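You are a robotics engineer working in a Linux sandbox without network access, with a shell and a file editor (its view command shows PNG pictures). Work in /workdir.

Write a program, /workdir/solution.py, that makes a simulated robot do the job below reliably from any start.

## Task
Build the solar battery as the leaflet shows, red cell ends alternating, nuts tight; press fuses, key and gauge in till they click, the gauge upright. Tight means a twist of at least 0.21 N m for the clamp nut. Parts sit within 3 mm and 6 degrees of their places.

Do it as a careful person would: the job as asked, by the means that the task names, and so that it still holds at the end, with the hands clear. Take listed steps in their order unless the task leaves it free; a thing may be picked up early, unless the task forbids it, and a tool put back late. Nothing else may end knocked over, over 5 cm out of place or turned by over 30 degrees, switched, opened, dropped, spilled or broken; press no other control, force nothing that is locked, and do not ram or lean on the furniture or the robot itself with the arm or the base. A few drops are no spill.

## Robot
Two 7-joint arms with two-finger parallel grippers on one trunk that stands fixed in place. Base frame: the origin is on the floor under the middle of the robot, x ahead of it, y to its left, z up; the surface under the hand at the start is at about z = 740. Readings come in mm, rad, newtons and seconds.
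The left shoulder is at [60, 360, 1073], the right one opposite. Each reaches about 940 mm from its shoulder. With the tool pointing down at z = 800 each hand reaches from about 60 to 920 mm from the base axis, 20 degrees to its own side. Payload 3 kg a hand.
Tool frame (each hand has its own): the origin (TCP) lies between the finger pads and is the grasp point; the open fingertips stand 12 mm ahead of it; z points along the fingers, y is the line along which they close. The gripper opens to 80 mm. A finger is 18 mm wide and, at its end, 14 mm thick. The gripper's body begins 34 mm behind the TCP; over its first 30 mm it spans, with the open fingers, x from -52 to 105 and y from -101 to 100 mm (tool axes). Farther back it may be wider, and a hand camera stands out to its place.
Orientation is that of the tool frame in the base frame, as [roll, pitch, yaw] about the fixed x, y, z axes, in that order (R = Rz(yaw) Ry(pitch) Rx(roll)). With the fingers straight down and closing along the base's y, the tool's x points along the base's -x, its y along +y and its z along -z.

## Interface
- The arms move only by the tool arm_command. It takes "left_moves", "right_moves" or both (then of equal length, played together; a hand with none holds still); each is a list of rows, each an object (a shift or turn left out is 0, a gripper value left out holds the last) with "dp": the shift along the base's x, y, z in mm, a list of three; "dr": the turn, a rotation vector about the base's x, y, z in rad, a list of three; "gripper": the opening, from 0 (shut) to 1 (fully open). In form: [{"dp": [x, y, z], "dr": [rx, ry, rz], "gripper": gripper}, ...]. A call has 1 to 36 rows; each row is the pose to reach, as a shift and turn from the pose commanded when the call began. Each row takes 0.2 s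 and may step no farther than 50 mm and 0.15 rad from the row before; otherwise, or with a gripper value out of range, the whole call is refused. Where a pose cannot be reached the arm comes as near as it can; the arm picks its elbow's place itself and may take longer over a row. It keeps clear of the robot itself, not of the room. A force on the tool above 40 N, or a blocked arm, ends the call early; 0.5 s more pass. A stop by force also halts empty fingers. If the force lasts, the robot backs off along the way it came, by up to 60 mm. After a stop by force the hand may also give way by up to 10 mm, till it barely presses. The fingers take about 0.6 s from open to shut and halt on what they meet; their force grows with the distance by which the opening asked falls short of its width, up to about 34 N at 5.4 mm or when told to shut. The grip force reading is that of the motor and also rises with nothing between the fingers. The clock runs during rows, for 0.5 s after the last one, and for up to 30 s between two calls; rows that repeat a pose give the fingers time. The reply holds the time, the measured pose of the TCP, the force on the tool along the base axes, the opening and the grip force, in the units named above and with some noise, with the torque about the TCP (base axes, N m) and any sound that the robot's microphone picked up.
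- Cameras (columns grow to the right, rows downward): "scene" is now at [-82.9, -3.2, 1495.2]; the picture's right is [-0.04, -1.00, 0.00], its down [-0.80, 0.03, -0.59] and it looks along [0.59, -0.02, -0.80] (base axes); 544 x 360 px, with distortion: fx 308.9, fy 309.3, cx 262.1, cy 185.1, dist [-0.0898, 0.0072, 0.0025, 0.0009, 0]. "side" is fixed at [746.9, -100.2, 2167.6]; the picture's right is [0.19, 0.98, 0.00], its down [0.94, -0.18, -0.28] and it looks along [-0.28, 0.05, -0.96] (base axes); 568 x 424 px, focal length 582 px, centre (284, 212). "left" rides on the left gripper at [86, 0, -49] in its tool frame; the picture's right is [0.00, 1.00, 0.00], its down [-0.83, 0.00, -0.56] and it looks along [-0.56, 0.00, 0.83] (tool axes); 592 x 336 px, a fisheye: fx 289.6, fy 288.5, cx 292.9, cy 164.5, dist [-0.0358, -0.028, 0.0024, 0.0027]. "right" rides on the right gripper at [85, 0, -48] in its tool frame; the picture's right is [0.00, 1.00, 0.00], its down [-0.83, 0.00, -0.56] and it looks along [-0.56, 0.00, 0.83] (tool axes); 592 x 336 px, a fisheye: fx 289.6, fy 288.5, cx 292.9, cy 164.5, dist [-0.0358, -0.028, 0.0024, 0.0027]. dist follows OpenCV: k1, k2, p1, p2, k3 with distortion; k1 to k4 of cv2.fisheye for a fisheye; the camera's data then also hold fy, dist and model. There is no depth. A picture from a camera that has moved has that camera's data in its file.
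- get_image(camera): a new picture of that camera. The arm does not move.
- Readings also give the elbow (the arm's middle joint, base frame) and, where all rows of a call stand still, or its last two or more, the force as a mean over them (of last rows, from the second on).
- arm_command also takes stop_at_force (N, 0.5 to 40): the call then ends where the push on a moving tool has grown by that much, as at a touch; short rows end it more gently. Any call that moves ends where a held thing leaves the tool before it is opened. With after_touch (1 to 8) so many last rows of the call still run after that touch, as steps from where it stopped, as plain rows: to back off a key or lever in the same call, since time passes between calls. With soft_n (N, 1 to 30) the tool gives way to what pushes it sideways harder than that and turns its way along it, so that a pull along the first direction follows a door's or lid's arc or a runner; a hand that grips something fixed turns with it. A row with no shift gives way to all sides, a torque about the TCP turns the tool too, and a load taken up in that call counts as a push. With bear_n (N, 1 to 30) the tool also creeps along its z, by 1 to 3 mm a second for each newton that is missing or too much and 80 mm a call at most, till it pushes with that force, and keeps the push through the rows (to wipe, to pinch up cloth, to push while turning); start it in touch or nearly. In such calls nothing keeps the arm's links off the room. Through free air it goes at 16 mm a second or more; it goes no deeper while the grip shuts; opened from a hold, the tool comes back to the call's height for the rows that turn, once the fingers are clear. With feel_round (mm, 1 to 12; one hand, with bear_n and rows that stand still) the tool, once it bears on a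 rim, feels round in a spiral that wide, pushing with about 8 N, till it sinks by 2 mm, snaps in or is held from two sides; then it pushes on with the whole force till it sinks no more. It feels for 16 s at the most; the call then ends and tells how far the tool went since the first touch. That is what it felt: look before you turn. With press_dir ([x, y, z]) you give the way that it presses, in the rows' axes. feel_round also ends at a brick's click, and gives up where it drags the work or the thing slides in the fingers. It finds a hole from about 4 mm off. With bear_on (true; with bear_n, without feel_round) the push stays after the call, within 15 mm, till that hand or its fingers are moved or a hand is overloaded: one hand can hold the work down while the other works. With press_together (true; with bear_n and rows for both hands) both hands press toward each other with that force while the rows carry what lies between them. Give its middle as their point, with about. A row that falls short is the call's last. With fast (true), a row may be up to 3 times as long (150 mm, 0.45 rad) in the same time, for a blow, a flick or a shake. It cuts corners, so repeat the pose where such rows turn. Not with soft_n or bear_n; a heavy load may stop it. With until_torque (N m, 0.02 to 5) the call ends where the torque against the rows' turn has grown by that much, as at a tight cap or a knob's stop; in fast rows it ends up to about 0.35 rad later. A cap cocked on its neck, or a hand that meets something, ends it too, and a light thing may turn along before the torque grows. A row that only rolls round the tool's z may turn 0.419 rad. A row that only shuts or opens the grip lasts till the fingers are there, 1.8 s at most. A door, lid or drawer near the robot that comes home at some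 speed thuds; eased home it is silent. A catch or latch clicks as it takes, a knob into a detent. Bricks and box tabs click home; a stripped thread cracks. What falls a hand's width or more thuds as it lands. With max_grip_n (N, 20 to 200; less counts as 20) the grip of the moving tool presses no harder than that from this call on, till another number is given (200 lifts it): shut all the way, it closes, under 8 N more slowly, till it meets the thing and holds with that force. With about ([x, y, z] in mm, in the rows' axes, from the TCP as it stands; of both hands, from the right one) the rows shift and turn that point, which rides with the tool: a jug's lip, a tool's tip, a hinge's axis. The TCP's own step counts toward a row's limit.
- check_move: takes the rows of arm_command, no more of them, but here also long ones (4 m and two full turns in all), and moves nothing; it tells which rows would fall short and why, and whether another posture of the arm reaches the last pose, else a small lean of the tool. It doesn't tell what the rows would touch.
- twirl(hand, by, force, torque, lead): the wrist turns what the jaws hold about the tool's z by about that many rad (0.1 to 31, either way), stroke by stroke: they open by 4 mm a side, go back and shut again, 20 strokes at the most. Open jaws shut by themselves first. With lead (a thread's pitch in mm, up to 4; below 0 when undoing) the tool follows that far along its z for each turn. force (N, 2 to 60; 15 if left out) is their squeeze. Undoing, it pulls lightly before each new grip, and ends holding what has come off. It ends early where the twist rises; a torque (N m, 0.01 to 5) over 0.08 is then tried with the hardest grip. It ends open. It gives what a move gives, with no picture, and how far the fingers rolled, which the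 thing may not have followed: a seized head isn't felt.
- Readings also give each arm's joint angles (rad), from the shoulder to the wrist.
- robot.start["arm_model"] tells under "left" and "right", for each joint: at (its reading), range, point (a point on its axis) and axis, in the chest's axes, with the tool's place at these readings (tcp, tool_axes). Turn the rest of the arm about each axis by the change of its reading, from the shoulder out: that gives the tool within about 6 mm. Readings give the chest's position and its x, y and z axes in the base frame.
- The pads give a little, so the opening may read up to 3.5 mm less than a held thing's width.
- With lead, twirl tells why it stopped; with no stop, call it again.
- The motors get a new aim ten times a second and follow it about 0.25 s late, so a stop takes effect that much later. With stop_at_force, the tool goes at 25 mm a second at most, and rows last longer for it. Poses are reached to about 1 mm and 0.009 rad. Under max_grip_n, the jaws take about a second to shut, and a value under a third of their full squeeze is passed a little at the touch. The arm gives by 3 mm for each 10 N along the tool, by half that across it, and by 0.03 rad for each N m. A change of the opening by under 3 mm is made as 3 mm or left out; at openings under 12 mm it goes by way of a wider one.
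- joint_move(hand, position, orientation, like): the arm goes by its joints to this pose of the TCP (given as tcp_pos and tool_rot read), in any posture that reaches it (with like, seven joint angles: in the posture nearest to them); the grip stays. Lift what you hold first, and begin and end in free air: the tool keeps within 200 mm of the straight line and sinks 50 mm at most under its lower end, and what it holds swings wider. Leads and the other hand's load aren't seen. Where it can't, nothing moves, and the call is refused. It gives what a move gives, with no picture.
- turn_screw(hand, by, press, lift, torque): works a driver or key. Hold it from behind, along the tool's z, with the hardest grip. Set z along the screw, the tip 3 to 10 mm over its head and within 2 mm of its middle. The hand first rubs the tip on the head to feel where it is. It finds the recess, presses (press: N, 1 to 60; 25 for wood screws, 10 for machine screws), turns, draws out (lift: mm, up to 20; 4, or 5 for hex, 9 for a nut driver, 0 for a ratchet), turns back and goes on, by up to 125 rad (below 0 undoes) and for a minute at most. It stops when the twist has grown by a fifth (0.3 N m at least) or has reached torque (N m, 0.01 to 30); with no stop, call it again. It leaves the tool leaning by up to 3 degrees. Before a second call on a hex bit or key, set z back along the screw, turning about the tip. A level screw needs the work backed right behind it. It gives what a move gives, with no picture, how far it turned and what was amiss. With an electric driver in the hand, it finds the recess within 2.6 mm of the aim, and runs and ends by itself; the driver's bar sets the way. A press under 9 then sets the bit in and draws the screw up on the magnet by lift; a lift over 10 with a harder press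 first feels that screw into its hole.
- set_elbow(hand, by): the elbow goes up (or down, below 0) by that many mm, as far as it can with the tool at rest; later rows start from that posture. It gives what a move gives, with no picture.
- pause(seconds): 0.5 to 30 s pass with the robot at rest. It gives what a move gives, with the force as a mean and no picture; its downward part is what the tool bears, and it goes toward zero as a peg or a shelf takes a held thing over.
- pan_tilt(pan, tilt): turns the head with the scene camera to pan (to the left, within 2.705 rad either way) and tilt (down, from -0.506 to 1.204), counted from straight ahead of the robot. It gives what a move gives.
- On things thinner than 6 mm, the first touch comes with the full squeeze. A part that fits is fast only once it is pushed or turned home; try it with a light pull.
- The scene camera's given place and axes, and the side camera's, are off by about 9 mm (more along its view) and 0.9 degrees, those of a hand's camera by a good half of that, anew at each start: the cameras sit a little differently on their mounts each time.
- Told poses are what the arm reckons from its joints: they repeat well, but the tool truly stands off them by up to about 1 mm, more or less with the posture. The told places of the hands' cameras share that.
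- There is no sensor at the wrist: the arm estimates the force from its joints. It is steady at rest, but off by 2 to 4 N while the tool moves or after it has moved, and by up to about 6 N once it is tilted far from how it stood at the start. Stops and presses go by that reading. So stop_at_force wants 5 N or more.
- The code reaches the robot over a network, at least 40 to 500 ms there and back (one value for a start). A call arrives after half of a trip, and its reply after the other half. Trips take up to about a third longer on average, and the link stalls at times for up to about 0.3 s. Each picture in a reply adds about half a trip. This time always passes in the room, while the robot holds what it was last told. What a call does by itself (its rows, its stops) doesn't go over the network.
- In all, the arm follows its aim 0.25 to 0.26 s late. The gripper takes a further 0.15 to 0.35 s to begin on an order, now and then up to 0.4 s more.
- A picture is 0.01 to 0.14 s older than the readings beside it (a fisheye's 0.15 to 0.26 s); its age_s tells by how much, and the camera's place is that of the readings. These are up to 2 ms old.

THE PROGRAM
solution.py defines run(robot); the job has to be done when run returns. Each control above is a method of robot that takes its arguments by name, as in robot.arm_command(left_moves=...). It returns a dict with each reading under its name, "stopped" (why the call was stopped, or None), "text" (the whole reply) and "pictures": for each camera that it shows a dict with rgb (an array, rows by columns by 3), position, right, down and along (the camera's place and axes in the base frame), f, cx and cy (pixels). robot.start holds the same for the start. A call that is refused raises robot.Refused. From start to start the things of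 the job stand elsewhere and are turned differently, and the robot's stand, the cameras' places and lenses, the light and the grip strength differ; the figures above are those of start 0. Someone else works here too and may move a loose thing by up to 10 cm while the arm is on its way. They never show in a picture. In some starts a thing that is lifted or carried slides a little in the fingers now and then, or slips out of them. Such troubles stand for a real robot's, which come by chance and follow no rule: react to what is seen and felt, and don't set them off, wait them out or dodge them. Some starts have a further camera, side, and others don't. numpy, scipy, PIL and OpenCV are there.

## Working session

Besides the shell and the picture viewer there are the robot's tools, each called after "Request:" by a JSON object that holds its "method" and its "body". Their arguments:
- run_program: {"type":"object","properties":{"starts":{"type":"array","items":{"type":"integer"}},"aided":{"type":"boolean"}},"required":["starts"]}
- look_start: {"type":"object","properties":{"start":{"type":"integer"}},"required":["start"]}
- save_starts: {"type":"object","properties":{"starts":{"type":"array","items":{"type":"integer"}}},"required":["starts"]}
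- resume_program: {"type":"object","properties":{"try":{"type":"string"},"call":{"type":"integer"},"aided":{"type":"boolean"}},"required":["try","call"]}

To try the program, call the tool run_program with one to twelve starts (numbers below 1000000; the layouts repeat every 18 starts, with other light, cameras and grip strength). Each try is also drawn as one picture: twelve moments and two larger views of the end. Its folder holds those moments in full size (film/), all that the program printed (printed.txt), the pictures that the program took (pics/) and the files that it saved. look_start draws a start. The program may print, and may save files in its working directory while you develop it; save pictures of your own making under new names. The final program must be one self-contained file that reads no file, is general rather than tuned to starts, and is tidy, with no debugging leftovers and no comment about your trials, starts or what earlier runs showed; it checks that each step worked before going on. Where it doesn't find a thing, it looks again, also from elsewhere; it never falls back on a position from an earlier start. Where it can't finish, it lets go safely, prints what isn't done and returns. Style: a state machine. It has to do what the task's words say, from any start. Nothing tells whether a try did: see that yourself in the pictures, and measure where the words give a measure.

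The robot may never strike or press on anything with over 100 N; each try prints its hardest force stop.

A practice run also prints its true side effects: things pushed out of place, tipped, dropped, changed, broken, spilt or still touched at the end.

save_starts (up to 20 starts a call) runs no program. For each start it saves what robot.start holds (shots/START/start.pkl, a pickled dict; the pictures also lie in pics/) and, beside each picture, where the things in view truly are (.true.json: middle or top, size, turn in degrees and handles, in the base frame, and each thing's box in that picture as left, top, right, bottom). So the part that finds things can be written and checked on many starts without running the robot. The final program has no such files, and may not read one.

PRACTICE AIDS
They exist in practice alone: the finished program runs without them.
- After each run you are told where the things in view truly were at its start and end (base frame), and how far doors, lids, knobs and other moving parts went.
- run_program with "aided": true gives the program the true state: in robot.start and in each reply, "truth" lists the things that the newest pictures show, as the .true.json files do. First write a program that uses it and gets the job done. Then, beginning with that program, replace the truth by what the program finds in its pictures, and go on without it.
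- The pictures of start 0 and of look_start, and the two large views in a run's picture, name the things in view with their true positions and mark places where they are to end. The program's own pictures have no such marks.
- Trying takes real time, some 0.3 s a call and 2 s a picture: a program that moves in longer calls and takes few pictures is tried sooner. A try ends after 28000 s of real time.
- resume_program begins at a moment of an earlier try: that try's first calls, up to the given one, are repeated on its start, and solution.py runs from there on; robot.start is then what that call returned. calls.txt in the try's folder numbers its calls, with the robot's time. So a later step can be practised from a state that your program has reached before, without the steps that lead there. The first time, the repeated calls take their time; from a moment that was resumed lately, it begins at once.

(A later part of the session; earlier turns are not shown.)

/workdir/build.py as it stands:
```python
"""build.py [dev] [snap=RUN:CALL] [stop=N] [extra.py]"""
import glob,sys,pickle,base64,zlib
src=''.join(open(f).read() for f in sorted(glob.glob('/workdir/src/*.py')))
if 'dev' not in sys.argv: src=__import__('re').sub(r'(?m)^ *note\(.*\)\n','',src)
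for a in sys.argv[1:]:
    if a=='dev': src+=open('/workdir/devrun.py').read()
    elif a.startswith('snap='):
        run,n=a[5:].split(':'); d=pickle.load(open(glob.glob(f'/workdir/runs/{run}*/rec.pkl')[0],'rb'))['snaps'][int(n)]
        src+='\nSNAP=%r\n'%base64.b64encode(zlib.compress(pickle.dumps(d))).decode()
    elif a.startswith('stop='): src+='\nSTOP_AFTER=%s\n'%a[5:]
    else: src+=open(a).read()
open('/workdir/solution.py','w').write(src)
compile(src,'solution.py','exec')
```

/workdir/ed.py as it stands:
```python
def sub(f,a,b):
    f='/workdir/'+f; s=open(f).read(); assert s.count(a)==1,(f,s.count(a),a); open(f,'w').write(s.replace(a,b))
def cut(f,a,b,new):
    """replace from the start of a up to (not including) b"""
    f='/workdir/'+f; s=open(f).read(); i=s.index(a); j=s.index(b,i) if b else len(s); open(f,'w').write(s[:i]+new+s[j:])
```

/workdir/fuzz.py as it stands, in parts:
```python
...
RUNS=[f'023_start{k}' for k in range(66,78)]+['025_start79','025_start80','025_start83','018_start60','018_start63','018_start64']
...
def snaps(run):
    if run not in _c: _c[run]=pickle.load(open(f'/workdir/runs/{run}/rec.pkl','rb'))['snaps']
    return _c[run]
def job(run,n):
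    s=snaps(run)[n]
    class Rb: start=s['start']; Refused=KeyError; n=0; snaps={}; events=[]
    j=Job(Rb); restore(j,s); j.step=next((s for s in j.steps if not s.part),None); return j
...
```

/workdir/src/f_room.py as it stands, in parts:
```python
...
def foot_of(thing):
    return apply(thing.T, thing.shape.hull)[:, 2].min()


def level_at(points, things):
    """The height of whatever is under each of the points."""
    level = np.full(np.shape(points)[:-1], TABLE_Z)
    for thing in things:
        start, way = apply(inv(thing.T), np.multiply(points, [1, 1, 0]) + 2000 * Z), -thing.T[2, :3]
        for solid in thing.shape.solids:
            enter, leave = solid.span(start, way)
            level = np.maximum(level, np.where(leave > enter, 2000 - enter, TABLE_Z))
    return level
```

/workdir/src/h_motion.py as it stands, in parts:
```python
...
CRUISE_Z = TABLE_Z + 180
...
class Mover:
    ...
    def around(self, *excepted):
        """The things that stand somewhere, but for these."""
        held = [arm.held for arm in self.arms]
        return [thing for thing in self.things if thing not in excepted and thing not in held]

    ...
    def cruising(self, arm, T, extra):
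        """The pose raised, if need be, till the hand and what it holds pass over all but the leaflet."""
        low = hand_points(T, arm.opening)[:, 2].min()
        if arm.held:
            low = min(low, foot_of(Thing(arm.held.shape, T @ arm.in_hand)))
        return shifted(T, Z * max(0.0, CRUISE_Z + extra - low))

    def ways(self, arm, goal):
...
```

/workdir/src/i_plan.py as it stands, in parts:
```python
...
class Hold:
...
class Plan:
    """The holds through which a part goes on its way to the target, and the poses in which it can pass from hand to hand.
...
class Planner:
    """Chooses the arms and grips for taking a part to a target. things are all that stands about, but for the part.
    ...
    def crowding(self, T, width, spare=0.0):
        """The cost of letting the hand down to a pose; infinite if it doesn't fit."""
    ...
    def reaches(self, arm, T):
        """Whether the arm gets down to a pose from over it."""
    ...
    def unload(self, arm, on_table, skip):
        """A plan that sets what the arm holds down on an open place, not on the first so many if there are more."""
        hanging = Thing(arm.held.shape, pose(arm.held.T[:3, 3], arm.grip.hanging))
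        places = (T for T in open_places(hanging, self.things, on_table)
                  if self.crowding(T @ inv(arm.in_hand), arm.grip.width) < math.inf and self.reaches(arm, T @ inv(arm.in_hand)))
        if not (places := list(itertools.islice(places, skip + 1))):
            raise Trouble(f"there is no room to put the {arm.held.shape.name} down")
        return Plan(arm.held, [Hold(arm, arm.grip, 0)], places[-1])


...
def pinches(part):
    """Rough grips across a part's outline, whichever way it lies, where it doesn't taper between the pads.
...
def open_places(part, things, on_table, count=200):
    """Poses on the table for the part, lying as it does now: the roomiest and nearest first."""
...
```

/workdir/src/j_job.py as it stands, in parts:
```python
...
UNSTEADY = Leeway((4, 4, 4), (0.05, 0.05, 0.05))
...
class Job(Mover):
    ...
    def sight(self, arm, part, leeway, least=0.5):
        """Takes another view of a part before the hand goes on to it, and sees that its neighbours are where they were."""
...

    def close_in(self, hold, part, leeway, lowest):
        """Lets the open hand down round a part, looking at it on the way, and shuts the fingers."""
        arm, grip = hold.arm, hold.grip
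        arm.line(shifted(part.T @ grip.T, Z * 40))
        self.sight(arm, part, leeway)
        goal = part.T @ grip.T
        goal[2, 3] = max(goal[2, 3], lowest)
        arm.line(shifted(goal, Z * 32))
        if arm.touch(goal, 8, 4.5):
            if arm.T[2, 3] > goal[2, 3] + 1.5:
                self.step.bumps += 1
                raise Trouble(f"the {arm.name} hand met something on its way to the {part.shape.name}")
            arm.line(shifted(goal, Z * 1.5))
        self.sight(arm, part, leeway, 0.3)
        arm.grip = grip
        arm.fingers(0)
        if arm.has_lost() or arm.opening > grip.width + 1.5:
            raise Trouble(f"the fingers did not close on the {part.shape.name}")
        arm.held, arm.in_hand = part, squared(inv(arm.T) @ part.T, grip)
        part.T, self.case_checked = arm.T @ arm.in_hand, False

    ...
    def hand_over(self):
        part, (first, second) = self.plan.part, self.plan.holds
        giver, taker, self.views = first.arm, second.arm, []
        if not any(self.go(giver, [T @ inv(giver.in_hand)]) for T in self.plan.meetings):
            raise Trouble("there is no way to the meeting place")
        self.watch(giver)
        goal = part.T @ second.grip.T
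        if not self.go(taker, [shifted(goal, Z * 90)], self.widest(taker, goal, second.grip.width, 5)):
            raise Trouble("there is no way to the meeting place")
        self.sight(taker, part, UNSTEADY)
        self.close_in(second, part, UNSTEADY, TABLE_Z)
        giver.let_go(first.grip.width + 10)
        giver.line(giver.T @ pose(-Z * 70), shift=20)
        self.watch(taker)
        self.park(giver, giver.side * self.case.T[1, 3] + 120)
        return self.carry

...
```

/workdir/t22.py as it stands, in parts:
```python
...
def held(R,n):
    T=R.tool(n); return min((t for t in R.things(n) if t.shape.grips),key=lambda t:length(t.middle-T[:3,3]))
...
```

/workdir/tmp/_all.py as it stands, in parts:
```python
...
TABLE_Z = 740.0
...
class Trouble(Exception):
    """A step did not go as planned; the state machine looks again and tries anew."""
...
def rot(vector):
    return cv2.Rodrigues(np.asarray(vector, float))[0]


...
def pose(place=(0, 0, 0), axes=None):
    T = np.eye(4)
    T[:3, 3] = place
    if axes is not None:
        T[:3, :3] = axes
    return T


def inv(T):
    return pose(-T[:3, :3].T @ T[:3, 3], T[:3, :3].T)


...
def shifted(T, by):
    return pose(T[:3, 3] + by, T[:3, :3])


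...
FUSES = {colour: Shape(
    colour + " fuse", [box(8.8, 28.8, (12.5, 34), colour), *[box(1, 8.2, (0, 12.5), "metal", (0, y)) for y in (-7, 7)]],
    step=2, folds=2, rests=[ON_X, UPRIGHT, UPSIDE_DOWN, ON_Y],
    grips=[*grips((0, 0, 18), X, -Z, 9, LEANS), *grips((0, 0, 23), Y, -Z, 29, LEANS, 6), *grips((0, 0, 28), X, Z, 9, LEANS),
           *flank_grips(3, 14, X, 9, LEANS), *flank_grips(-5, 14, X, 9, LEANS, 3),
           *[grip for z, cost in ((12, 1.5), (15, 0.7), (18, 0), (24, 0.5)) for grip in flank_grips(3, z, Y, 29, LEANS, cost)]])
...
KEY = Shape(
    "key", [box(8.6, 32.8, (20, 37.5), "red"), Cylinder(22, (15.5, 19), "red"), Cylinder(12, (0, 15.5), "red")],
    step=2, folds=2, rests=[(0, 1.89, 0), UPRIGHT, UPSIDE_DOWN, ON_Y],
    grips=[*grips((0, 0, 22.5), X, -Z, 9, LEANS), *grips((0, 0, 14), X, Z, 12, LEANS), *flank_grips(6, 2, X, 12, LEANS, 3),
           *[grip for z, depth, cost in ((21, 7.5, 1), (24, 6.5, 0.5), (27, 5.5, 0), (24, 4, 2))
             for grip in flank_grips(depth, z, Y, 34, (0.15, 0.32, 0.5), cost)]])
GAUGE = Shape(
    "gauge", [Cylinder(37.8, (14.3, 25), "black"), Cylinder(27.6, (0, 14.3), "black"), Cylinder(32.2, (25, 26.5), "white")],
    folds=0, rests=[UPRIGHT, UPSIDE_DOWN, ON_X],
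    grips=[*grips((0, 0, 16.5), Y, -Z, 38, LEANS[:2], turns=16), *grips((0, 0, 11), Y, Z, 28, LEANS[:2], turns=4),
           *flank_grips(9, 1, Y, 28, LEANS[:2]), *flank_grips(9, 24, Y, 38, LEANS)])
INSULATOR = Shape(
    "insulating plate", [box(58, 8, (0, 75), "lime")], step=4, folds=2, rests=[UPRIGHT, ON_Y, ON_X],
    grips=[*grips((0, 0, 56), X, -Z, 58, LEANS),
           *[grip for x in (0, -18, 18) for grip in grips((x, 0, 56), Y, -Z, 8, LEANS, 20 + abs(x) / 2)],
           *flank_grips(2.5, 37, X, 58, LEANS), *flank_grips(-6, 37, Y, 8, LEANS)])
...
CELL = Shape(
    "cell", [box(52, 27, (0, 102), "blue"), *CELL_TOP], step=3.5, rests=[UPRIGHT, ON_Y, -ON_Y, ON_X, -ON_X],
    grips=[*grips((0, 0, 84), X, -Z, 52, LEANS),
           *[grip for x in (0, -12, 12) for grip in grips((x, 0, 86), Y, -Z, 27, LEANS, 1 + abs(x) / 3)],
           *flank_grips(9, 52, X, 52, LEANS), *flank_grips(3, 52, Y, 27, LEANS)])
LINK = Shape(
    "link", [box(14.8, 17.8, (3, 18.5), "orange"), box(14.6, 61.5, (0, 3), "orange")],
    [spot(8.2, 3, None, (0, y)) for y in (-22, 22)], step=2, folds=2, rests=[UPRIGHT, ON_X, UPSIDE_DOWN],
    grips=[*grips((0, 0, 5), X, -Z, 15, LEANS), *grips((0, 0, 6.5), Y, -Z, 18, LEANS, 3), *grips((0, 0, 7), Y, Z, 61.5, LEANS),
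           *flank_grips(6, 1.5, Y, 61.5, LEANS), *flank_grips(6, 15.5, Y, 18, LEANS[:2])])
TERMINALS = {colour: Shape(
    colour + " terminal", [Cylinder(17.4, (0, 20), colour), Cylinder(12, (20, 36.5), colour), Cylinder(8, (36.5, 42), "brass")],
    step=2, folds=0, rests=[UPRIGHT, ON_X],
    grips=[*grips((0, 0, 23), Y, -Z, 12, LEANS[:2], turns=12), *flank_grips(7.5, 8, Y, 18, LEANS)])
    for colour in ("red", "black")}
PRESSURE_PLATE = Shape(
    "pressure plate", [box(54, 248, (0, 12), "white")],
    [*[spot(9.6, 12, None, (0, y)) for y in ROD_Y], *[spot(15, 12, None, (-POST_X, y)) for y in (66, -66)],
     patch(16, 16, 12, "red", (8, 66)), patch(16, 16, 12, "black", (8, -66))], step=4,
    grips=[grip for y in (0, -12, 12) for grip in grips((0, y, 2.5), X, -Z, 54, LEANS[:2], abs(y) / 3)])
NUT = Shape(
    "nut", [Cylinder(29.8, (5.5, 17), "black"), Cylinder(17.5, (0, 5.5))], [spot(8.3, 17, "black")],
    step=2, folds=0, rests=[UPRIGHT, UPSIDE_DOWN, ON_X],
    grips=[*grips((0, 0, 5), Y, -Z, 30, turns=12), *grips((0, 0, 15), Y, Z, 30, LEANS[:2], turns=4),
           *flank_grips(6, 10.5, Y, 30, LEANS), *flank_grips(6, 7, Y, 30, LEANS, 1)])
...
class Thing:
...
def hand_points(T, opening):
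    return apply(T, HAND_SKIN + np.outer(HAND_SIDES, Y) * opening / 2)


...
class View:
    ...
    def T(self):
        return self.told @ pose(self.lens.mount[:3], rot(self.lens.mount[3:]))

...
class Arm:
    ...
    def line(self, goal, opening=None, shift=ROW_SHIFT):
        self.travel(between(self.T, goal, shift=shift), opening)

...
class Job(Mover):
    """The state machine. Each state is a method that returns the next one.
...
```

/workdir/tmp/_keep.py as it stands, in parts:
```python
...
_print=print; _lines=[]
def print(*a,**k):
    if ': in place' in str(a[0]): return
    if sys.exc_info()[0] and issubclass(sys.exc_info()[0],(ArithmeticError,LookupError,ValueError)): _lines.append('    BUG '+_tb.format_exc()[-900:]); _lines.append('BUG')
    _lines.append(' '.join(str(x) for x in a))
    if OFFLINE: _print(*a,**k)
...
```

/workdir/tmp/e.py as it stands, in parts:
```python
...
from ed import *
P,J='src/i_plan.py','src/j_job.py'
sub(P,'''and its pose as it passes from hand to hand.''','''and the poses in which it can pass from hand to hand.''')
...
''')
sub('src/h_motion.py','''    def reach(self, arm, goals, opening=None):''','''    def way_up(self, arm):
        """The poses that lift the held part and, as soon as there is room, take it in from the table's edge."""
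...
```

```bash
cd /workdir && export OMP_NUM_THREADS=1 OPENBLAS_NUM_THREADS=1 && cat > e4.py <<'E'
from ed import *
sub('src/i_plan.py','''        places = (T for T in open_places(hanging, self.things, on_table)
                  if self.crowding(T @ inv(arm.in_hand), arm.grip.width) < math.inf and self.reaches(arm, T @ inv(arm.in_hand)))
        if not (places := list(itertools.islice(places, skip + 1))):
            raise Trouble(f"there is no room to put the {arm.held.shape.name} down")
        return Plan(arm.held, [Hold(arm, arm.grip, 0)], places[-1])
''','''        tools = (T @ arm.grip.T for T in open_places(hanging, self.things, on_table))
        tools = (shifted(T, Z * (TABLE_Z + 2 - lowest_point(arm, T))) for T in tools)
        tools = (T for T in tools if self.crowding(T, arm.grip.width) < math.inf and self.reaches(arm, T))
        if not (tools := list(itertools.islice(tools, skip + 1))):
            raise Trouble(f"there is no room to put the {arm.held.shape.name} down")
        return Plan(arm.held, [Hold(arm, arm.grip, 0)], shifted(tools[-1] @ arm.in_hand, -2 * Z))
''')
sub('src/f_room.py','''def level_at(''','''def lowest_point(arm, T):
    """The height of the lowest point of the hand and of what it holds, at a pose."""
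    low = hand_points(T, arm.opening)[:, 2].min()
    return min(low, foot_of(Thing(arm.held.shape, T @ arm.in_hand))) if arm.held else low


def level_at(''')
sub('src/h_motion.py','''        low = hand_points(T, arm.opening)[:, 2].min()
        if arm.held:
            low = min(low, foot_of(Thing(arm.held.shape, T @ arm.in_hand)))
        return shifted(T, Z * max(0.0, CRUISE_Z + extra - low))
''','''        return shifted(T, Z * max(0.0, CRUISE_Z + extra - lowest_point(arm, T)))
''')
sub('src/j_job.py','''    def close_in(self, hold, part, leeway, lowest):''','''    def close_in(self, hold, part, leeway, lowest, least=0.5):''')
sub('src/j_job.py','''        arm.line(shifted(part.T @ grip.T, Z * 40))
        self.sight(arm, part, leeway)
''','''        arm.line(shifted(part.T @ grip.T, Z * 40))
        self.sight(arm, part, leeway, least)
''')
sub('src/j_job.py','''        self.sight(taker, part, UNSTEADY)
        self.close_in(second, part, UNSTEADY, TABLE_Z)
''','''        self.sight(taker, part, UNSTEADY, least=0.35)
        self.close_in(second, part, UNSTEADY, TABLE_Z, least=0.35)
''')
E
python3 e4.py && cat > t86.py <<'E'
"""unload for every grip of every shape, with in-hand errors, at several snapshots"""
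from fuzz import *
rng=np.random.default_rng(int(sys.argv[1])); t0=time.time(); bad=0;n=0; drops=[]
shapes=[KEY,GAUGE,INSULATOR,CELL,LINK,PRESSURE_PLATE,NUT,FUSES['red'],TERMINALS['red']]
while time.time()-t0<float(sys.argv[2]):
    run=RUNS[rng.integers(len(RUNS))]; k=int(rng.choice(list(snaps(run)))); j=job(run,k)
    if not j.step: continue
    part=next(t for t in j.things if t.shape is j.step.shape and not t.fitted) if any(t.shape is j.step.shape and not t.fitted for t in j.things) else None
    if not part: continue
    gs=part.shape.grips if rng.random()<0.7 else pinches(part)
    if not gs: continue
    g=gs[rng.integers(len(gs))]; arm=j.arms[rng.integers(2)]
    arm.held,arm.grip,arm.opening=part,g,g.width
    arm.in_hand=pose(rng.normal(0,1.5,3),rot(rng.normal(0,0.04,3)))@inv(g.T); part.T=pose([500,0,1075])@arm.in_hand
    n+=1; t1=time.process_time()
    try:
        p=Planner(j.arms,j.around(),Counter()).unload(arm,j.on_table,0); drops.append((foot_of(Thing(part.shape,p.target))-TABLE_Z,part.shape.name,time.process_time()-t1))
    except Trouble as e: bad+=1; print(run,k,part.shape.name,arm.name,g.rough,g.T[:3,2].round(2),g.width,e)
print(n,bad,sorted(drops)[-8:],max(d[2] for d in drops))
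E
python3 t86.py 1 100 & python3 t86.py 2 100; wait
```

```text
304 0 [(np.float64(0.5546048262891645), 'blue fuse', 0.26476433000000554), (np.float64(0.626062152183863), 'link', 0.2660744299999962), (np.float64(0.8937691634833982), 'red fuse', 0.30561143999999985), (np.float64(1.288754492876592), 'blue fuse', 0.2712158699999989), (np.float64(1.371579771761617), 'blue fuse', 0.3202617700000019), (np.float64(1.4240230593678689), 'link', 0.2565322000000023), (np.float64(1.72093748044324), 'blue fuse', 0.3422804289999988), (np.float64(2.2559610435046125), 'key', 0.27019787999999956)] 0.46682511000000204
287 0 [(np.float64(1.1368683772161603e-13), 'cell', 0.25611855000000006), (np.float64(1.1368683772161603e-13), 'cell', 0.29169260000000463), (np.float64(1.1368683772161603e-13), 'cell', 0.29696040000000323), (np.float64(0.4221091493741369), 'link', 0.29218734000001234), (np.float64(0.5143049612927371), 'red fuse', 0.29534137999999643), (np.float64(1.9178227794881195), 'red fuse', 0.31839213900000374), (np.float64(2.499431720536336), 'nut', 0.3027520899999985), (np.float64(2.889290774081587), 'key', 0.27921038999999936)] 0.4019413799999967
```

```bash
cd /workdir; for f in x_*.py; do echo "== $f"; head -30 $f; done | cut -c1-200 | head -120
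```

```text
== x_bounce.py

# practice only: lets parts go from several heights and notes how far they travel
_B=dict(k=0,rng=None,last=None); _choose0=Job.choose
_KINDS=[FUSES['red'],KEY,FUSES['blue'],LINK]; _H=[70,130,190,260,335]
def _b_choose(j):
    if _B['rng'] is None: _B['rng']=np.random.default_rng(int(j.case.T[0,3]*10)); _B['steps']=j.steps
    if j.lost:
        if j.step.troubles<2: return j.search
        j.lost=[]
    if _B['last']:
        shape,h,at,old=_B['last']; new=[t for t in j.things if t.shape is shape and t not in old]
        d=(new[0].middle-at)[:2] if new else None
        _lines.append(f'BOUNCE {shape.name.split()[-1]} {h} '+(f'{length(d):.0f} {d.round()}' if new else 'lost')); _B['last']=None
    if _B['k']>=20: return j.finish
    shape=_KINDS[_B['k']%4]; parts=[t for t in j.things if t.shape is shape]
    j.step=next(s for s in j.steps if s.shape is shape); j.step.troubles=0; _B['h']=_H[_B['k']%5]; _B['k']+=1
    for part in parts:
        part.T=shifted(part.T,Z*max(0.0,TABLE_Z-foot_of(part)))
        lifts=[h for l in Planner(j.arms,j.around(part),Counter()).lifts(part,6) for h in l if h.arm.name=='right']
        if lifts: j.plan=Plan(part,lifts[:1],part.T); return j.approach
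    return j.choose
def _b_carry(j):
    arm=j.plan.holds[0].arm; part=arm.held; r=_B['rng']
    spots=[T[:3,3] for T in open_places(Thing(part.shape,pose([640,-450,740],part.T[:3,:3])),j.around(),j.on_table) if 540<T[0,3]<720 and -560<T[1,3]<-300]
    goals=[pose([*s[:2],TABLE_Z+_B['h']],rot(np.r_[r.uniform(-0.4,0.4,2),0])@rot(Z*r.uniform(-1,1))@DOWN) for s in spots[:1]*6+[[620,-520]]*4]
    if not j.go(arm,goals): raise Trouble('no way')
    at=part.middle; arm.let_go(60); j.lose(part); _B['last']=(part.shape,_B['h'],at,list(j.things)); j.plan=None; j.draw_back(arm)
    return j.choose
_b_choose.__name__='choose'; _b_carry.__name__='carry'; Job.choose=_b_choose; Job.carry=_b_carry
_run0=run
== x_dbg.py

_route=Mover.route
def _r(j,arm,goal,opening):
    r=_route(j,arm,goal,opening)
    if r is None:
        print('NO ROUTE',arm.name,arm.T[:3,3],arm.joints,'->',goal[:3,3],yaw_and_tilt(goal),'room there',j.room_for(arm,goal,opening),'here',j.room_for(arm,arm.T,arm.opening))
        a,b=j.cruising(arm,arm.T,0),j.cruising(arm,goal,0); c=arm.course(arm.joints,arm.T,a); print(' up',a[:3,3],c)
        if c:
            c=arm.course(c[1],a,b); print(' across',c)
            if c: print(np.round([j.room_for(arm,T,arm.opening) for T in between(a,b,c[0])]))
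    return r
Mover.route=_r
== x_drop.py

# practice only: lets go of a few parts on their way, to exercise the recovery
import random as _rnd
_carry=Job.carry; _D={}
DROP_KINDS=[[5,6,7],[8,9,10,11],[12,13,14],[15,16],[17],[18,19]]
def _drop_carry(j):
    if not _D:
        r=_rnd.Random(int(j.robot.start['pictures']['scene']['rgb'].sum()) if 'pictures' in j.robot.start else 1)
        for kind in r.sample(DROP_KINDS,3): _D[r.choice(kind)]=r.uniform(0.0,0.8)
        note('DROPS',{k:round(v,2) for k,v in _D.items()})
    k=j.steps.index(j.step); arm=j.plan.holds[-1].arm
    if _D.get(k) is None or j.plan.part.shape is not j.step.shape: return _carry(j)
    f=_D[k]; _D[k]=None; travel=arm.travel
    def dropping(poses,opening=None):
        del arm.travel
        n=int(f*len(poses))
        if n: travel(poses[:n])
        note('DROP at',arm.T[:3,3].round(0)); arm.fingers(arm.grip.width+12); arm.fingers(0)
        travel(poses[n:])
    arm.travel=dropping
    return _carry(j)
_drop_carry.__name__='carry'; Job.carry=_drop_carry
== x_hook.py

_seat=Job.seat
SKEW=0.02; BLIND=True
def _skewed(j):
    T=_seat(j)
    if j.step.shape is PRESSURE_PLATE and not j.step.troubles and any(a.held for a in j.arms):
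        T=turned(shifted(T,[0,1.0,0]),Z*SKEW,apply(T,[0,-110,0]))
    return T
Job.seat=_skewed
_press=Arm.press
def _blind(a,force,rows=6,**o):
    if BLIND and a.held and a.held.shape is PRESSURE_PLATE and not _once:
        _once.append(1); a.clicks+=1; return
    return _press(a,force,rows,**o)
_once=[]
Arm.press=_blind
== x_torque.py

def run(robot):
    def yaw():
        r=robot.get_image(camera='right'); return [ {k:v for k,v in t.items() if k in('yaw','centre')} if 1 else t for t in r['truth'] if 'nut' in t['name'] and t['centre'][2]>800]
    def show(tag,r): print(tag, r['right_tool_rot'][2], r['right_torque'][2], r['right_grip_width'], '|'.join(l for l in r['text'].split('\n') if l and not l.startswith(('time_s','left_','right_','che
    for d in (0.1,0.1,-0.1,-0.1):
        r=robot.arm_command(right_moves=[{'dr':[0,0,d]}]*4); show('free',r)
    r=robot.arm_command(right_moves=[{'gripper':0}]*4); show('shut',r); print([t for t in robot.get_image(camera='right')['truth'] if 'nut' in t['name']])
    for k in range(14):
        r=robot.arm_command(right_moves=[{'dr':[0,0,-0.07]}]*4); print(r['right_tool_rot'][2], r['right_torque'][2], yaw())
    r=robot.arm_command(right_moves=[{'gripper':0.55}]*4); show('open',r); print(yaw())
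== x_wring.py

_wring=Arm.wring; _count=[0]
def _dev_wring(a,by,most):
    def yaw():
        r=a.robot.get_image(camera=a.name); c=[t for t in r.get('truth',[]) if 'nut' in t['name'] and length(np.array(t['centre'][:2])-a.T[:2,3])<10]
        return c[0]['yaw'] if c else None
    y0=yaw(); T=a.T; _wring(a,by,most); tq=a.torque[2]; y1=yaw(); rolled=length(rotvec(a.T@inv(T))); y2=None; _count[0]+=1
    if _count[0]==2:
        a.fingers(40); a.line(pose(a.T[:3,3],T[:3,:3])); _wring(a,0.45,3); y2=yaw()
    note('WRING grip',a.robot.log[-2][2].get(a.name+'_grip_force'),'rolled',round(np.degrees(rolled)),'torque',tq,'nut yaw',y0,y1,y2)
Arm.wring=_dev_wring
```

```bash
cd /workdir && cat > x_inject.py <<'E'

# practice only: false alarms at random moments, to exercise the recovery
import random as _rnd
_I=dict(job=None,rng=None,count=Counter(),state=None); _play0=Arm.play; _init0=Job.__init__
def _i_init(j,robot):
    _init0(j,robot); _I['job']=j; _I['rng']=_rnd.Random(int(robot.start['pictures']['scene']['rgb'].sum())+SEED)
Job.__init__=_i_init
SEED=0
def _i_play(a,poses,opening=None,**o):
    r=_play0(a,poses,opening,**o); j=_I['job']
    stack=[f.name for f in _tb.extract_stack() if f.name in ('approach','grasp','hand_over','carry','put_down','insert','tighten','follow_case','search','recover','drag','release','close_in','park')]
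    p=0.10 if 'hand_over' in stack else 0.07 if 'insert' in stack or 'tighten' in stack or 'put_down' in stack else 0.025
    if j.on_table is not None and stack and _I['count'][j.step]<1 and _I['rng'].random()<p:
        _I['count'][j.step]+=1
        raise Trouble(f'INJECTED @{j.robot.n} '+'/'.join(stack))
    return r
Arm.play=_i_play
_run1=run
def run(robot):
    _run1(robot); _print('\n'.join([l[:110] for l in _lines if l[0] not in ' @' and 'INJECTED' not in l][:-2][:-6]))
E
export OMP_NUM_THREADS=1 OPENBLAS_NUM_THREADS=1; python3 build.py dev && python3 smoke.py 3 11 | tail -4 && python3 build.py dev x_inject.py
```

```text
@579 nut at [ 508. -292.  749.] right w30 p[ 0.  0. 17.] z[ 0.  0. -1.] to [520.  39. 886.] yaw -0.0 cpu 54
the battery is built
calls 607 cpu 54 done 20 troubles []
start 11 calls 389 rows 3058
```

Request:
{"method": "run_program", "body": {"starts": [155,108,111,114,117,122]}}

```text
start 155: the program ran to its end; ended at 2407 s after 1176 calls; force stops 0; side effects: none; picture: runs/048_start155/film.png
truly, at the start (base frame, mm): battery cell middle [627.0, 479.0, 798.0], turned -175.0 degrees; battery cell middle [369.0, 360.0, 798.0], turned 148.0 degrees; battery cell middle [445.0, 627.0, 798.0], turned 154.0 degrees; battery cell middle [614.0, 328.0, 798.0], turned 85.0 degrees; insulating plate middle [463.0, 523.0, 782.0], turned -90.0 degrees; copper link middle [337.0, -48.0, 749.0], turned 18.0 degrees; insulating plate middle [463.0, 478.0, 782.0], turned -90.0 degrees; copper link middle [452.0, -186.0, 749.0], turned -44.0 degrees; insulating plate middle [463.0, 433.0, 782.0], turned -90.0 degrees; copper link middle [269.0, -251.0, 749.0], turned -90.0 degrees; red terminal middle [434.0, -26.0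, 761.0], turned -93.0 degrees; black terminal middle [424.0, -121.0, 761.0], turned -151.0 degrees; pressure plate middle [342.0, 128.0, 746.0], turned 92.0 degrees; clamp nut middle [509.0, -292.0, 748.0], turned -163.0 degrees; clamp nut middle [572.0, -281.0, 748.0], turned -43.0 degrees; red fuse middle [342.0, -124.0, 744.0], turned 176.0 degrees
truly, at the end (base frame, mm): battery cell middle [519.0, 126.0, 806.0], turned -91.0 degrees; battery cell middle [518.0, 81.0, 806.0], turned 89.0 degrees; battery cell middle [518.0, 170.0, 806.0], turned 89.0 degrees; battery cell middle [520.0, 214.0, 806.0], turned -91.0 degrees; insulating plate middle [519.0, 191.0, 785.0], turned -91.0 degrees; copper link middle [535.0, 191.0, 865.0], turned 89.0 degrees; insulating plate middle [518.0, 148.0, 785.0], turned -91.0 degrees; copper link middle [504.0, 148.0, 865.0], turned -91.0 degrees; insulating plate middle [518.0, 104.0, 785.0], turned -91.0 degrees; copper link middle [533.0, 103.0, 865.0], turned 89.0 degrees; red terminal middle [505.0, 214.0, 877.0], turned -94.0 degrees; black terminal middle [503.0, 81.0, 877.0], turned 59.0 degrees; pressure plate middle [519.0, 148.0, 881.0], turned -91.0 degrees; clamp nut middle [517.0, 38.0, 896.0], turned 13.0 degrees; clamp nut middle [520.0, 258.0, 896.0], turned -76.0 degrees; red fuse middle [440.0, 246.0, 777.0], turned 89.0 degrees
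cell: INJECTED @771 insert
link: INJECTED @873 put_down
black terminal: INJECTED @958 insert/release
pressure plate: INJECTED @1005 insert
nut: INJECTED @1060 insert
nut: INJECTED @1126 insert
the battery is built
calls 1176 cpu 215 done 20 troubles [('red fuse', 1), ('blue fuse', 1), ('yellow fuse', 1), ('key', 1), ('insulating plate', 2), ('cell', 2), ('cell', 2), ('cell', 1), ('link', 1), ('black terminal', 1), ('pressure plate', 1), ('nut', 1), ('nut', 1)]

start 108: the program ran to its end; ended at 1952 s after 909 calls; force stops 0; side effects: none; picture: runs/048_start108/film.png
truly, at the start (base frame, mm): battery cell middle [319.0, 203.0, 798.0], turned -23.0 degrees; battery cell middle [402.0, 362.0, 798.0], turned 139.0 degrees; battery cell middle [584.0, 258.0, 798.0], turned 74.0 degrees; battery cell middle [509.0, 181.0, 798.0], turned -58.0 degrees; insulating plate middle [417.0, 275.0, 782.0], turned -92.0 degrees; copper link middle [606.0, -7.0, 749.0], turned -133.0 degrees; insulating plate middle [415.0, 230.0, 782.0], turned -92.0 degrees; copper link middle [283.0, 52.0, 749.0], turned 96.0 degrees; insulating plate middle [413.0, 185.0, 782.0], turned -92.0 degrees; copper link middle [462.0, -184.0, 749.0], turned -8.0 degrees; red terminal middle [440.0, -258.0, 761.0], turned -73.0 degrees; black terminal middle [418.0, -328.0, 761.0], turned -132.0 degrees; pressure plate middle [342.0, 13.0, 746.0], turned -91.0 degrees; clamp nut middle [458.0, -466.0, 748.0], turned 126.0 degrees; clamp nut middle [684.0, -277.0, 748.0], turned -178.0 degrees; red fuse middle [583.0, -472.0, 744.0], turned 82.0 degrees
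truly, at the end (base frame, mm): battery cell middle [520.0, -67.0, 806.0], turned 90.0 degrees; battery cell middle [520.0, 22.0, 806.0], turned 90.0 degrees; battery cell middle [519.0, 66.0, 806.0], turned -90.0 degrees; battery cell middle [519.0, -22.0, 806.0], turned -90.0 degrees; insulating plate middle [519.0, 44.0, 785.0], turned -89.0 degrees; copper link middle [534.0, 44.0, 865.0], turned -90.0 degrees; insulating plate middle [519.0, 0.0, 785.0], turned 90.0 degrees; copper link middle [535.0, -44.0, 865.0], turned -91.0 degrees; insulating plate middle [520.0, -44.0, 785.0], turned 90.0 degrees; copper link middle [505.0, 1.0, 865.0], turned -91.0 degrees; red terminal middle [504.0, 67.0, 877.0], turned -76.0 degrees; black terminal middle [505.0, -66.0, 877.0], turned -121.0 degrees; pressure plate middle [519.0, 0.0, 881.0], turned -90.0 degrees; clamp nut middle [519.0, 110.0, 896.0], turned 95.0 degrees; clamp nut middle [520.0, -110.0, 896.0], turned 151.0 degrees; red fuse middle [439.0, 97.0, 777.0], turned -89.0 degrees
cell: INJECTED @475 insert
cell: INJECTED @527 insert
cell: INJECTED @578 put_down
link: the right arm was stopped: stopped in row 7 (right hand): the held thing left the tool; the commanded pose is now the measured one
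link: INJECTED @685 grasp/close_in
pressure plate: the left arm was stopped: stopped in row 4 (left hand): the held thing left the tool; the commanded pose is now the measured one
the battery is built
calls 909 cpu 156 done 20 troubles [('red fuse', 1), ('yellow fuse', 1), ('key', 1), ('insulating plate', 1), ('insulating plate', 1), ('cell', 1), ('cell', 1), ('cell', 1), ('link', 1), ('link', 1), ('pressure plate', 1)]

start 111: the program ran to its end; ended at 2339 s after 1114 calls; force stops 0; side effects: none; picture: runs/048_start111/film.png
truly, at the start (base frame, mm): battery cell middle [656.0, 310.0, 798.0], turned 113.0 degrees; battery cell middle [346.0, 537.0, 798.0], turned -90.0 degrees; battery cell middle [764.0, 524.0, 798.0], turned -136.0 degrees; battery cell middle [685.0, 582.0, 798.0], turned -41.0 degrees; insulating plate middle [502.0, 383.0, 782.0], turned -63.0 degrees; copper link middle [524.0, -260.0, 749.0], turned -67.0 degrees; insulating plate middle [522.0, 343.0, 782.0], turned -63.0 degrees; copper link middle [416.0, -378.0, 749.0], turned -3.0 degrees; insulating plate middle [543.0, 303.0, 782.0], turned -63.0 degrees; copper link middle [554.0, -402.0, 749.0], turned -29.0 degrees; red terminal middle [397.0, -90.0, 761.0], turned 81.0 degrees; black terminal middle [413.0, 25.0, 761.0], turned 129.0 degrees; pressure plate middle [356.0, 196.0, 746.0], turned 93.0 degrees; clamp nut middle [688.0, -208.0, 748.0], turned -122.0 degrees; clamp nut middle [612.0, -328.0, 748.0], turned -113.0 degrees; red fuse middle [507.0, -170.0, 744.0], turned 112.0 degrees
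truly, at the end (base frame, mm): battery cell middle [568.0, 28.0, 806.0], turned 90.0 degrees; battery cell middle [567.0, 73.0, 806.0], turned -90.0 degrees; battery cell middle [568.0, 117.0, 806.0], turned 90.0 degrees; battery cell middle [567.0, 161.0, 806.0], turned -90.0 degrees; insulating plate middle [567.0, 51.0, 785.0], turned -90.0 degrees; copper link middle [553.0, 96.0, 865.0], turned -90.0 degrees; insulating plate middle [568.0, 139.0, 785.0], turned -90.0 degrees; copper link middle [583.0, 51.0, 865.0], turned 90.0 degrees; insulating plate middle [567.0, 95.0, 785.0], turned 90.0 degrees; copper link middle [583.0, 139.0, 865.0], turned 90.0 degrees; red terminal middle [553.0, 162.0, 877.0], turned 80.0 degrees; black terminal middle [553.0, 28.0, 877.0], turned 129.0 degrees; pressure plate middle [568.0, 95.0, 881.0], turned -90.0 degrees; clamp nut middle [567.0, -15.0, 896.0], turned -148.0 degrees; clamp nut middle [567.0, 205.0, 896.0], turned -132.0 degrees; red fuse middle [487.0, 193.0, 777.0], turned -91.0 degrees
link: INJECTED @792 grasp
link: INJECTED @861 grasp/close_in
red terminal: INJECTED @907 insert/release
pressure plate: INJECTED @971 insert
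nut: INJECTED @1032 tighten
nut: INJECTED @1086 tighten
the battery is built
calls 1114 cpu 217 done 20 troubles [('red fuse', 1), ('blue fuse', 3), ('yellow fuse', 1), ('key', 1), ('gauge', 2), ('insulating plate', 1), ('insulating plate', 1), ('cell', 1), ('cell', 2), ('cell', 2), ('link', 1), ('link', 1), ('red terminal', 1), ('pressure plate', 1), ('nut', 1), ('nut', 1)]
blue fuse: the left arm was stopped: out of reach

start 114: the program ran to its end; ended at 2081 s after 970 calls; force stops 0; side effects: none; picture: runs/048_start114/film.png
truly, at the start (base frame, mm): battery cell middle [651.0, 71.0, 798.0], turned -156.0 degrees; battery cell middle [437.0, 364.0, 798.0], turned 81.0 degrees; battery cell middle [405.0, 275.0, 798.0], turned 102.0 degrees; battery cell middle [623.0, 389.0, 798.0], turned 168.0 degrees; insulating plate middle [606.0, 290.0, 782.0], turned -112.0 degrees; copper link middle [354.0, -357.0, 749.0], turned 179.0 degrees; insulating plate middle [589.0, 248.0, 782.0], turned -112.0 degrees; copper link middle [523.0, -262.0, 749.0], turned 23.0 degrees; insulating plate middle [572.0, 207.0, 782.0], turned -112.0 degrees; copper link middle [792.0, -249.0, 749.0], turned -177.0 degrees; red terminal middle [580.0, -417.0, 761.0], turned 65.0 degrees; black terminal middle [456.0, -358.0, 761.0], turned -145.0 degrees; pressure plate middle [388.0, 42.0, 746.0], turned -95.0 degrees; clamp nut middle [372.0, -300.0, 748.0], turned 51.0 degrees; clamp nut middle [714.0, -432.0, 748.0], turned -66.0 degrees; red fuse middle [522.0, -355.0, 744.0], turned 69.0 degrees
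truly, at the end (base frame, mm): battery cell middle [570.0, 21.0, 806.0], turned 90.0 degrees; battery cell middle [570.0, 66.0, 806.0], turned -90.0 degrees; battery cell middle [570.0, -22.0, 806.0], turned -90.0 degrees; battery cell middle [570.0, -67.0, 806.0], turned 90.0 degrees; insulating plate middle [570.0, -44.0, 785.0], turned 90.0 degrees; copper link middle [555.0, 0.0, 865.0], turned -90.0 degrees; insulating plate middle [570.0, 0.0, 785.0], turned -90.0 degrees; copper link middle [586.0, 44.0, 865.0], turned 90.0 degrees; insulating plate middle [570.0, 43.0, 785.0], turned -90.0 degrees; copper link middle [585.0, -45.0, 865.0], turned -90.0 degrees; red terminal middle [555.0, 66.0, 877.0], turned 65.0 degrees; black terminal middle [555.0, -66.0, 877.0], turned -145.0 degrees; pressure plate middle [570.0, -1.0, 881.0], turned -90.0 degrees; clamp nut middle [570.0, -110.0, 896.0], turned 24.0 degrees; clamp nut middle [570.0, 110.0, 896.0], turned -90.0 degrees; red fuse middle [490.0, 97.0, 777.0], turned -90.0 degrees
cell: INJECTED @601 put_down/release
link: INJECTED @702 insert
pressure plate: INJECTED @800 insert/release
nut: INJECTED @836 grasp/close_in
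nut: the nut is not where it was
nut: INJECTED @921 grasp/close_in
the battery is built
calls 970 cpu 172 done 20 troubles [('blue fuse', 1), ('yellow fuse', 1), ('key', 1), ('insulating plate', 1), ('cell', 1), ('cell', 1), ('cell', 1), ('link', 1), ('pressure plate', 1), ('nut', 1), ('nut', 2)]

start 117: the program ran to its end; ended at 2253 s after 1055 calls; force stops 0; side effects: none; picture: runs/048_start117/film.png
truly, at the start (base frame, mm): battery cell middle [608.0, -76.0, 798.0], turned 9.0 degrees; battery cell middle [336.0, 361.0, 798.0], turned -165.0 degrees; battery cell middle [599.0, 82.0, 798.0], turned -7.0 degrees; battery cell middle [525.0, 212.0, 798.0], turned 170.0 degrees; insulating plate middle [421.0, 342.0, 782.0], turned -84.0 degrees; copper link middle [441.0, -490.0, 749.0], turned -52.0 degrees; insulating plate middle [426.0, 297.0, 782.0], turned -84.0 degrees; copper link middle [426.0, -257.0, 749.0], turned 11.0 degrees; insulating plate middle [431.0, 252.0, 782.0], turned -84.0 degrees; copper link middle [716.0, -266.0, 749.0], turned -172.0 degrees; red terminal middle [356.0, -163.0, 761.0], turned 130.0 degrees; black terminal middle [537.0, -435.0, 761.0], turned -102.0 degrees; pressure plate middle [336.0, 40.0, 746.0], turned 98.0 degrees; clamp nut middle [302.0, -412.0, 748.0], turned -148.0 degrees; clamp nut middle [409.0, -313.0, 748.0], turned -134.0 degrees; red fuse middle [289.0, -194.0, 744.0], turned 144.0 degrees
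truly, at the end (base frame, mm): battery cell middle [518.0, -23.0, 806.0], turned -90.0 degrees; battery cell middle [518.0, 22.0, 806.0], turned 90.0 degrees; battery cell middle [518.0, -67.0, 806.0], turned 89.0 degrees; battery cell middle [519.0, 65.0, 806.0], turned -90.0 degrees; insulating plate middle [519.0, -44.0, 785.0], turned 90.0 degrees; copper link middle [534.0, 43.0, 865.0], turned 90.0 degrees; insulating plate middle [519.0, 43.0, 785.0], turned -91.0 degrees; copper link middle [503.0, -1.0, 865.0], turned 91.0 degrees; insulating plate middle [519.0, 0.0, 785.0], turned 89.0 degrees; copper link middle [534.0, -46.0, 865.0], turned -90.0 degrees; red terminal middle [504.0, 65.0, 877.0], turned 130.0 degrees; black terminal middle [504.0, -67.0, 877.0], turned -102.0 degrees; pressure plate middle [518.0, -1.0, 881.0], turned -91.0 degrees; clamp nut middle [518.0, -111.0, 896.0], turned 135.0 degrees; clamp nut middle [519.0, 109.0, 896.0], turned -167.0 degrees; red fuse middle [439.0, 98.0, 777.0], turned -90.0 degrees
cell: INJECTED @617 grasp
cell: INJECTED @672 grasp/close_in
link: INJECTED @744 insert
link: INJECTED @805 insert/release
red terminal: INJECTED @866 grasp/close_in
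nut: INJECTED @1012 put_down/release
the battery is built
calls 1055 cpu 210 done 20 troubles [('red fuse', 1), ('blue fuse', 3), ('yellow fuse', 1), ('key', 1), ('insulating plate', 1), ('cell', 1), ('cell', 1), ('cell', 1), ('link', 1), ('link', 1), ('red terminal', 1), ('nut', 1)]

start 122: the program ran to its end; ended at 2052 s after 989 calls; force stops 0; side effects: none; picture: runs/048_start122/film.png
truly, at the start (base frame, mm): battery cell middle [721.0, 144.0, 798.0], turned -21.0 degrees; battery cell middle [676.0, 328.0, 798.0], turned 146.0 degrees; battery cell middle [751.0, 418.0, 798.0], turned -63.0 degrees; battery cell middle [495.0, 467.0, 798.0], turned 59.0 degrees; insulating plate middle [495.0, 369.0, 782.0], turned -75.0 degrees; copper link middle [572.0, -187.0, 749.0], turned -149.0 degrees; insulating plate middle [507.0, 325.0, 782.0], turned -75.0 degrees; copper link middle [707.0, -317.0, 749.0], turned -26.0 degrees; insulating plate middle [519.0, 282.0, 782.0], turned -75.0 degrees; copper link middle [541.0, -98.0, 749.0], turned 113.0 degrees; red terminal middle [367.0, 98.0, 761.0], turned -91.0 degrees; black terminal middle [379.0, -325.0, 761.0], turned 152.0 degrees; pressure plate middle [427.0, 66.0, 746.0], turned -90.0 degrees; clamp nut middle [567.0, -251.0, 748.0], turned 23.0 degrees; clamp nut middle [470.0, -127.0, 748.0], turned 149.0 degrees; red fuse middle [517.0, -327.0, 744.0], turned 175.0 degrees
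truly, at the end (base frame, mm): battery cell middle [620.0, 78.0, 806.0], turned -90.0 degrees; battery cell middle [620.0, 33.0, 806.0], turned 90.0 degrees; battery cell middle [620.0, 166.0, 806.0], turned -90.0 degrees; battery cell middle [620.0, 122.0, 806.0], turned 90.0 degrees; insulating plate middle [620.0, 56.0, 785.0], turned -90.0 degrees; copper link middle [606.0, 101.0, 865.0], turned -90.0 degrees; insulating plate middle [621.0, 144.0, 785.0], turned 90.0 degrees; copper link middle [635.0, 56.0, 865.0], turned 91.0 degrees; insulating plate middle [620.0, 100.0, 785.0], turned -90.0 degrees; copper link middle [635.0, 143.0, 865.0], turned 90.0 degrees; red terminal middle [605.0, 166.0, 877.0], turned -90.0 degrees; black terminal middle [605.0, 34.0, 877.0], turned -29.0 degrees; pressure plate middle [621.0, 99.0, 881.0], turned -90.0 degrees; clamp nut middle [620.0, -10.0, 896.0], turned -10.0 degrees; clamp nut middle [620.0, 210.0, 896.0], turned 115.0 degrees; red fuse middle [540.0, 198.0, 777.0], turned -90.0 degrees
cell: INJECTED @627 grasp/close_in
link: INJECTED @658 approach
link: the link is not where it was
link: INJECTED @751 insert
red terminal: INJECTED @803 insert
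pressure plate: INJECTED @880 grasp
the battery is built
calls 989 cpu 194 done 20 troubles [('red fuse', 1), ('blue fuse', 1), ('yellow fuse', 1), ('key', 1), ('insulating plate', 1), ('insulating plate', 1), ('cell', 1), ('cell', 1), ('cell', 1), ('cell', 1), ('link', 2), ('link', 1), ('red terminal', 1), ('pressure plate', 1)]
```

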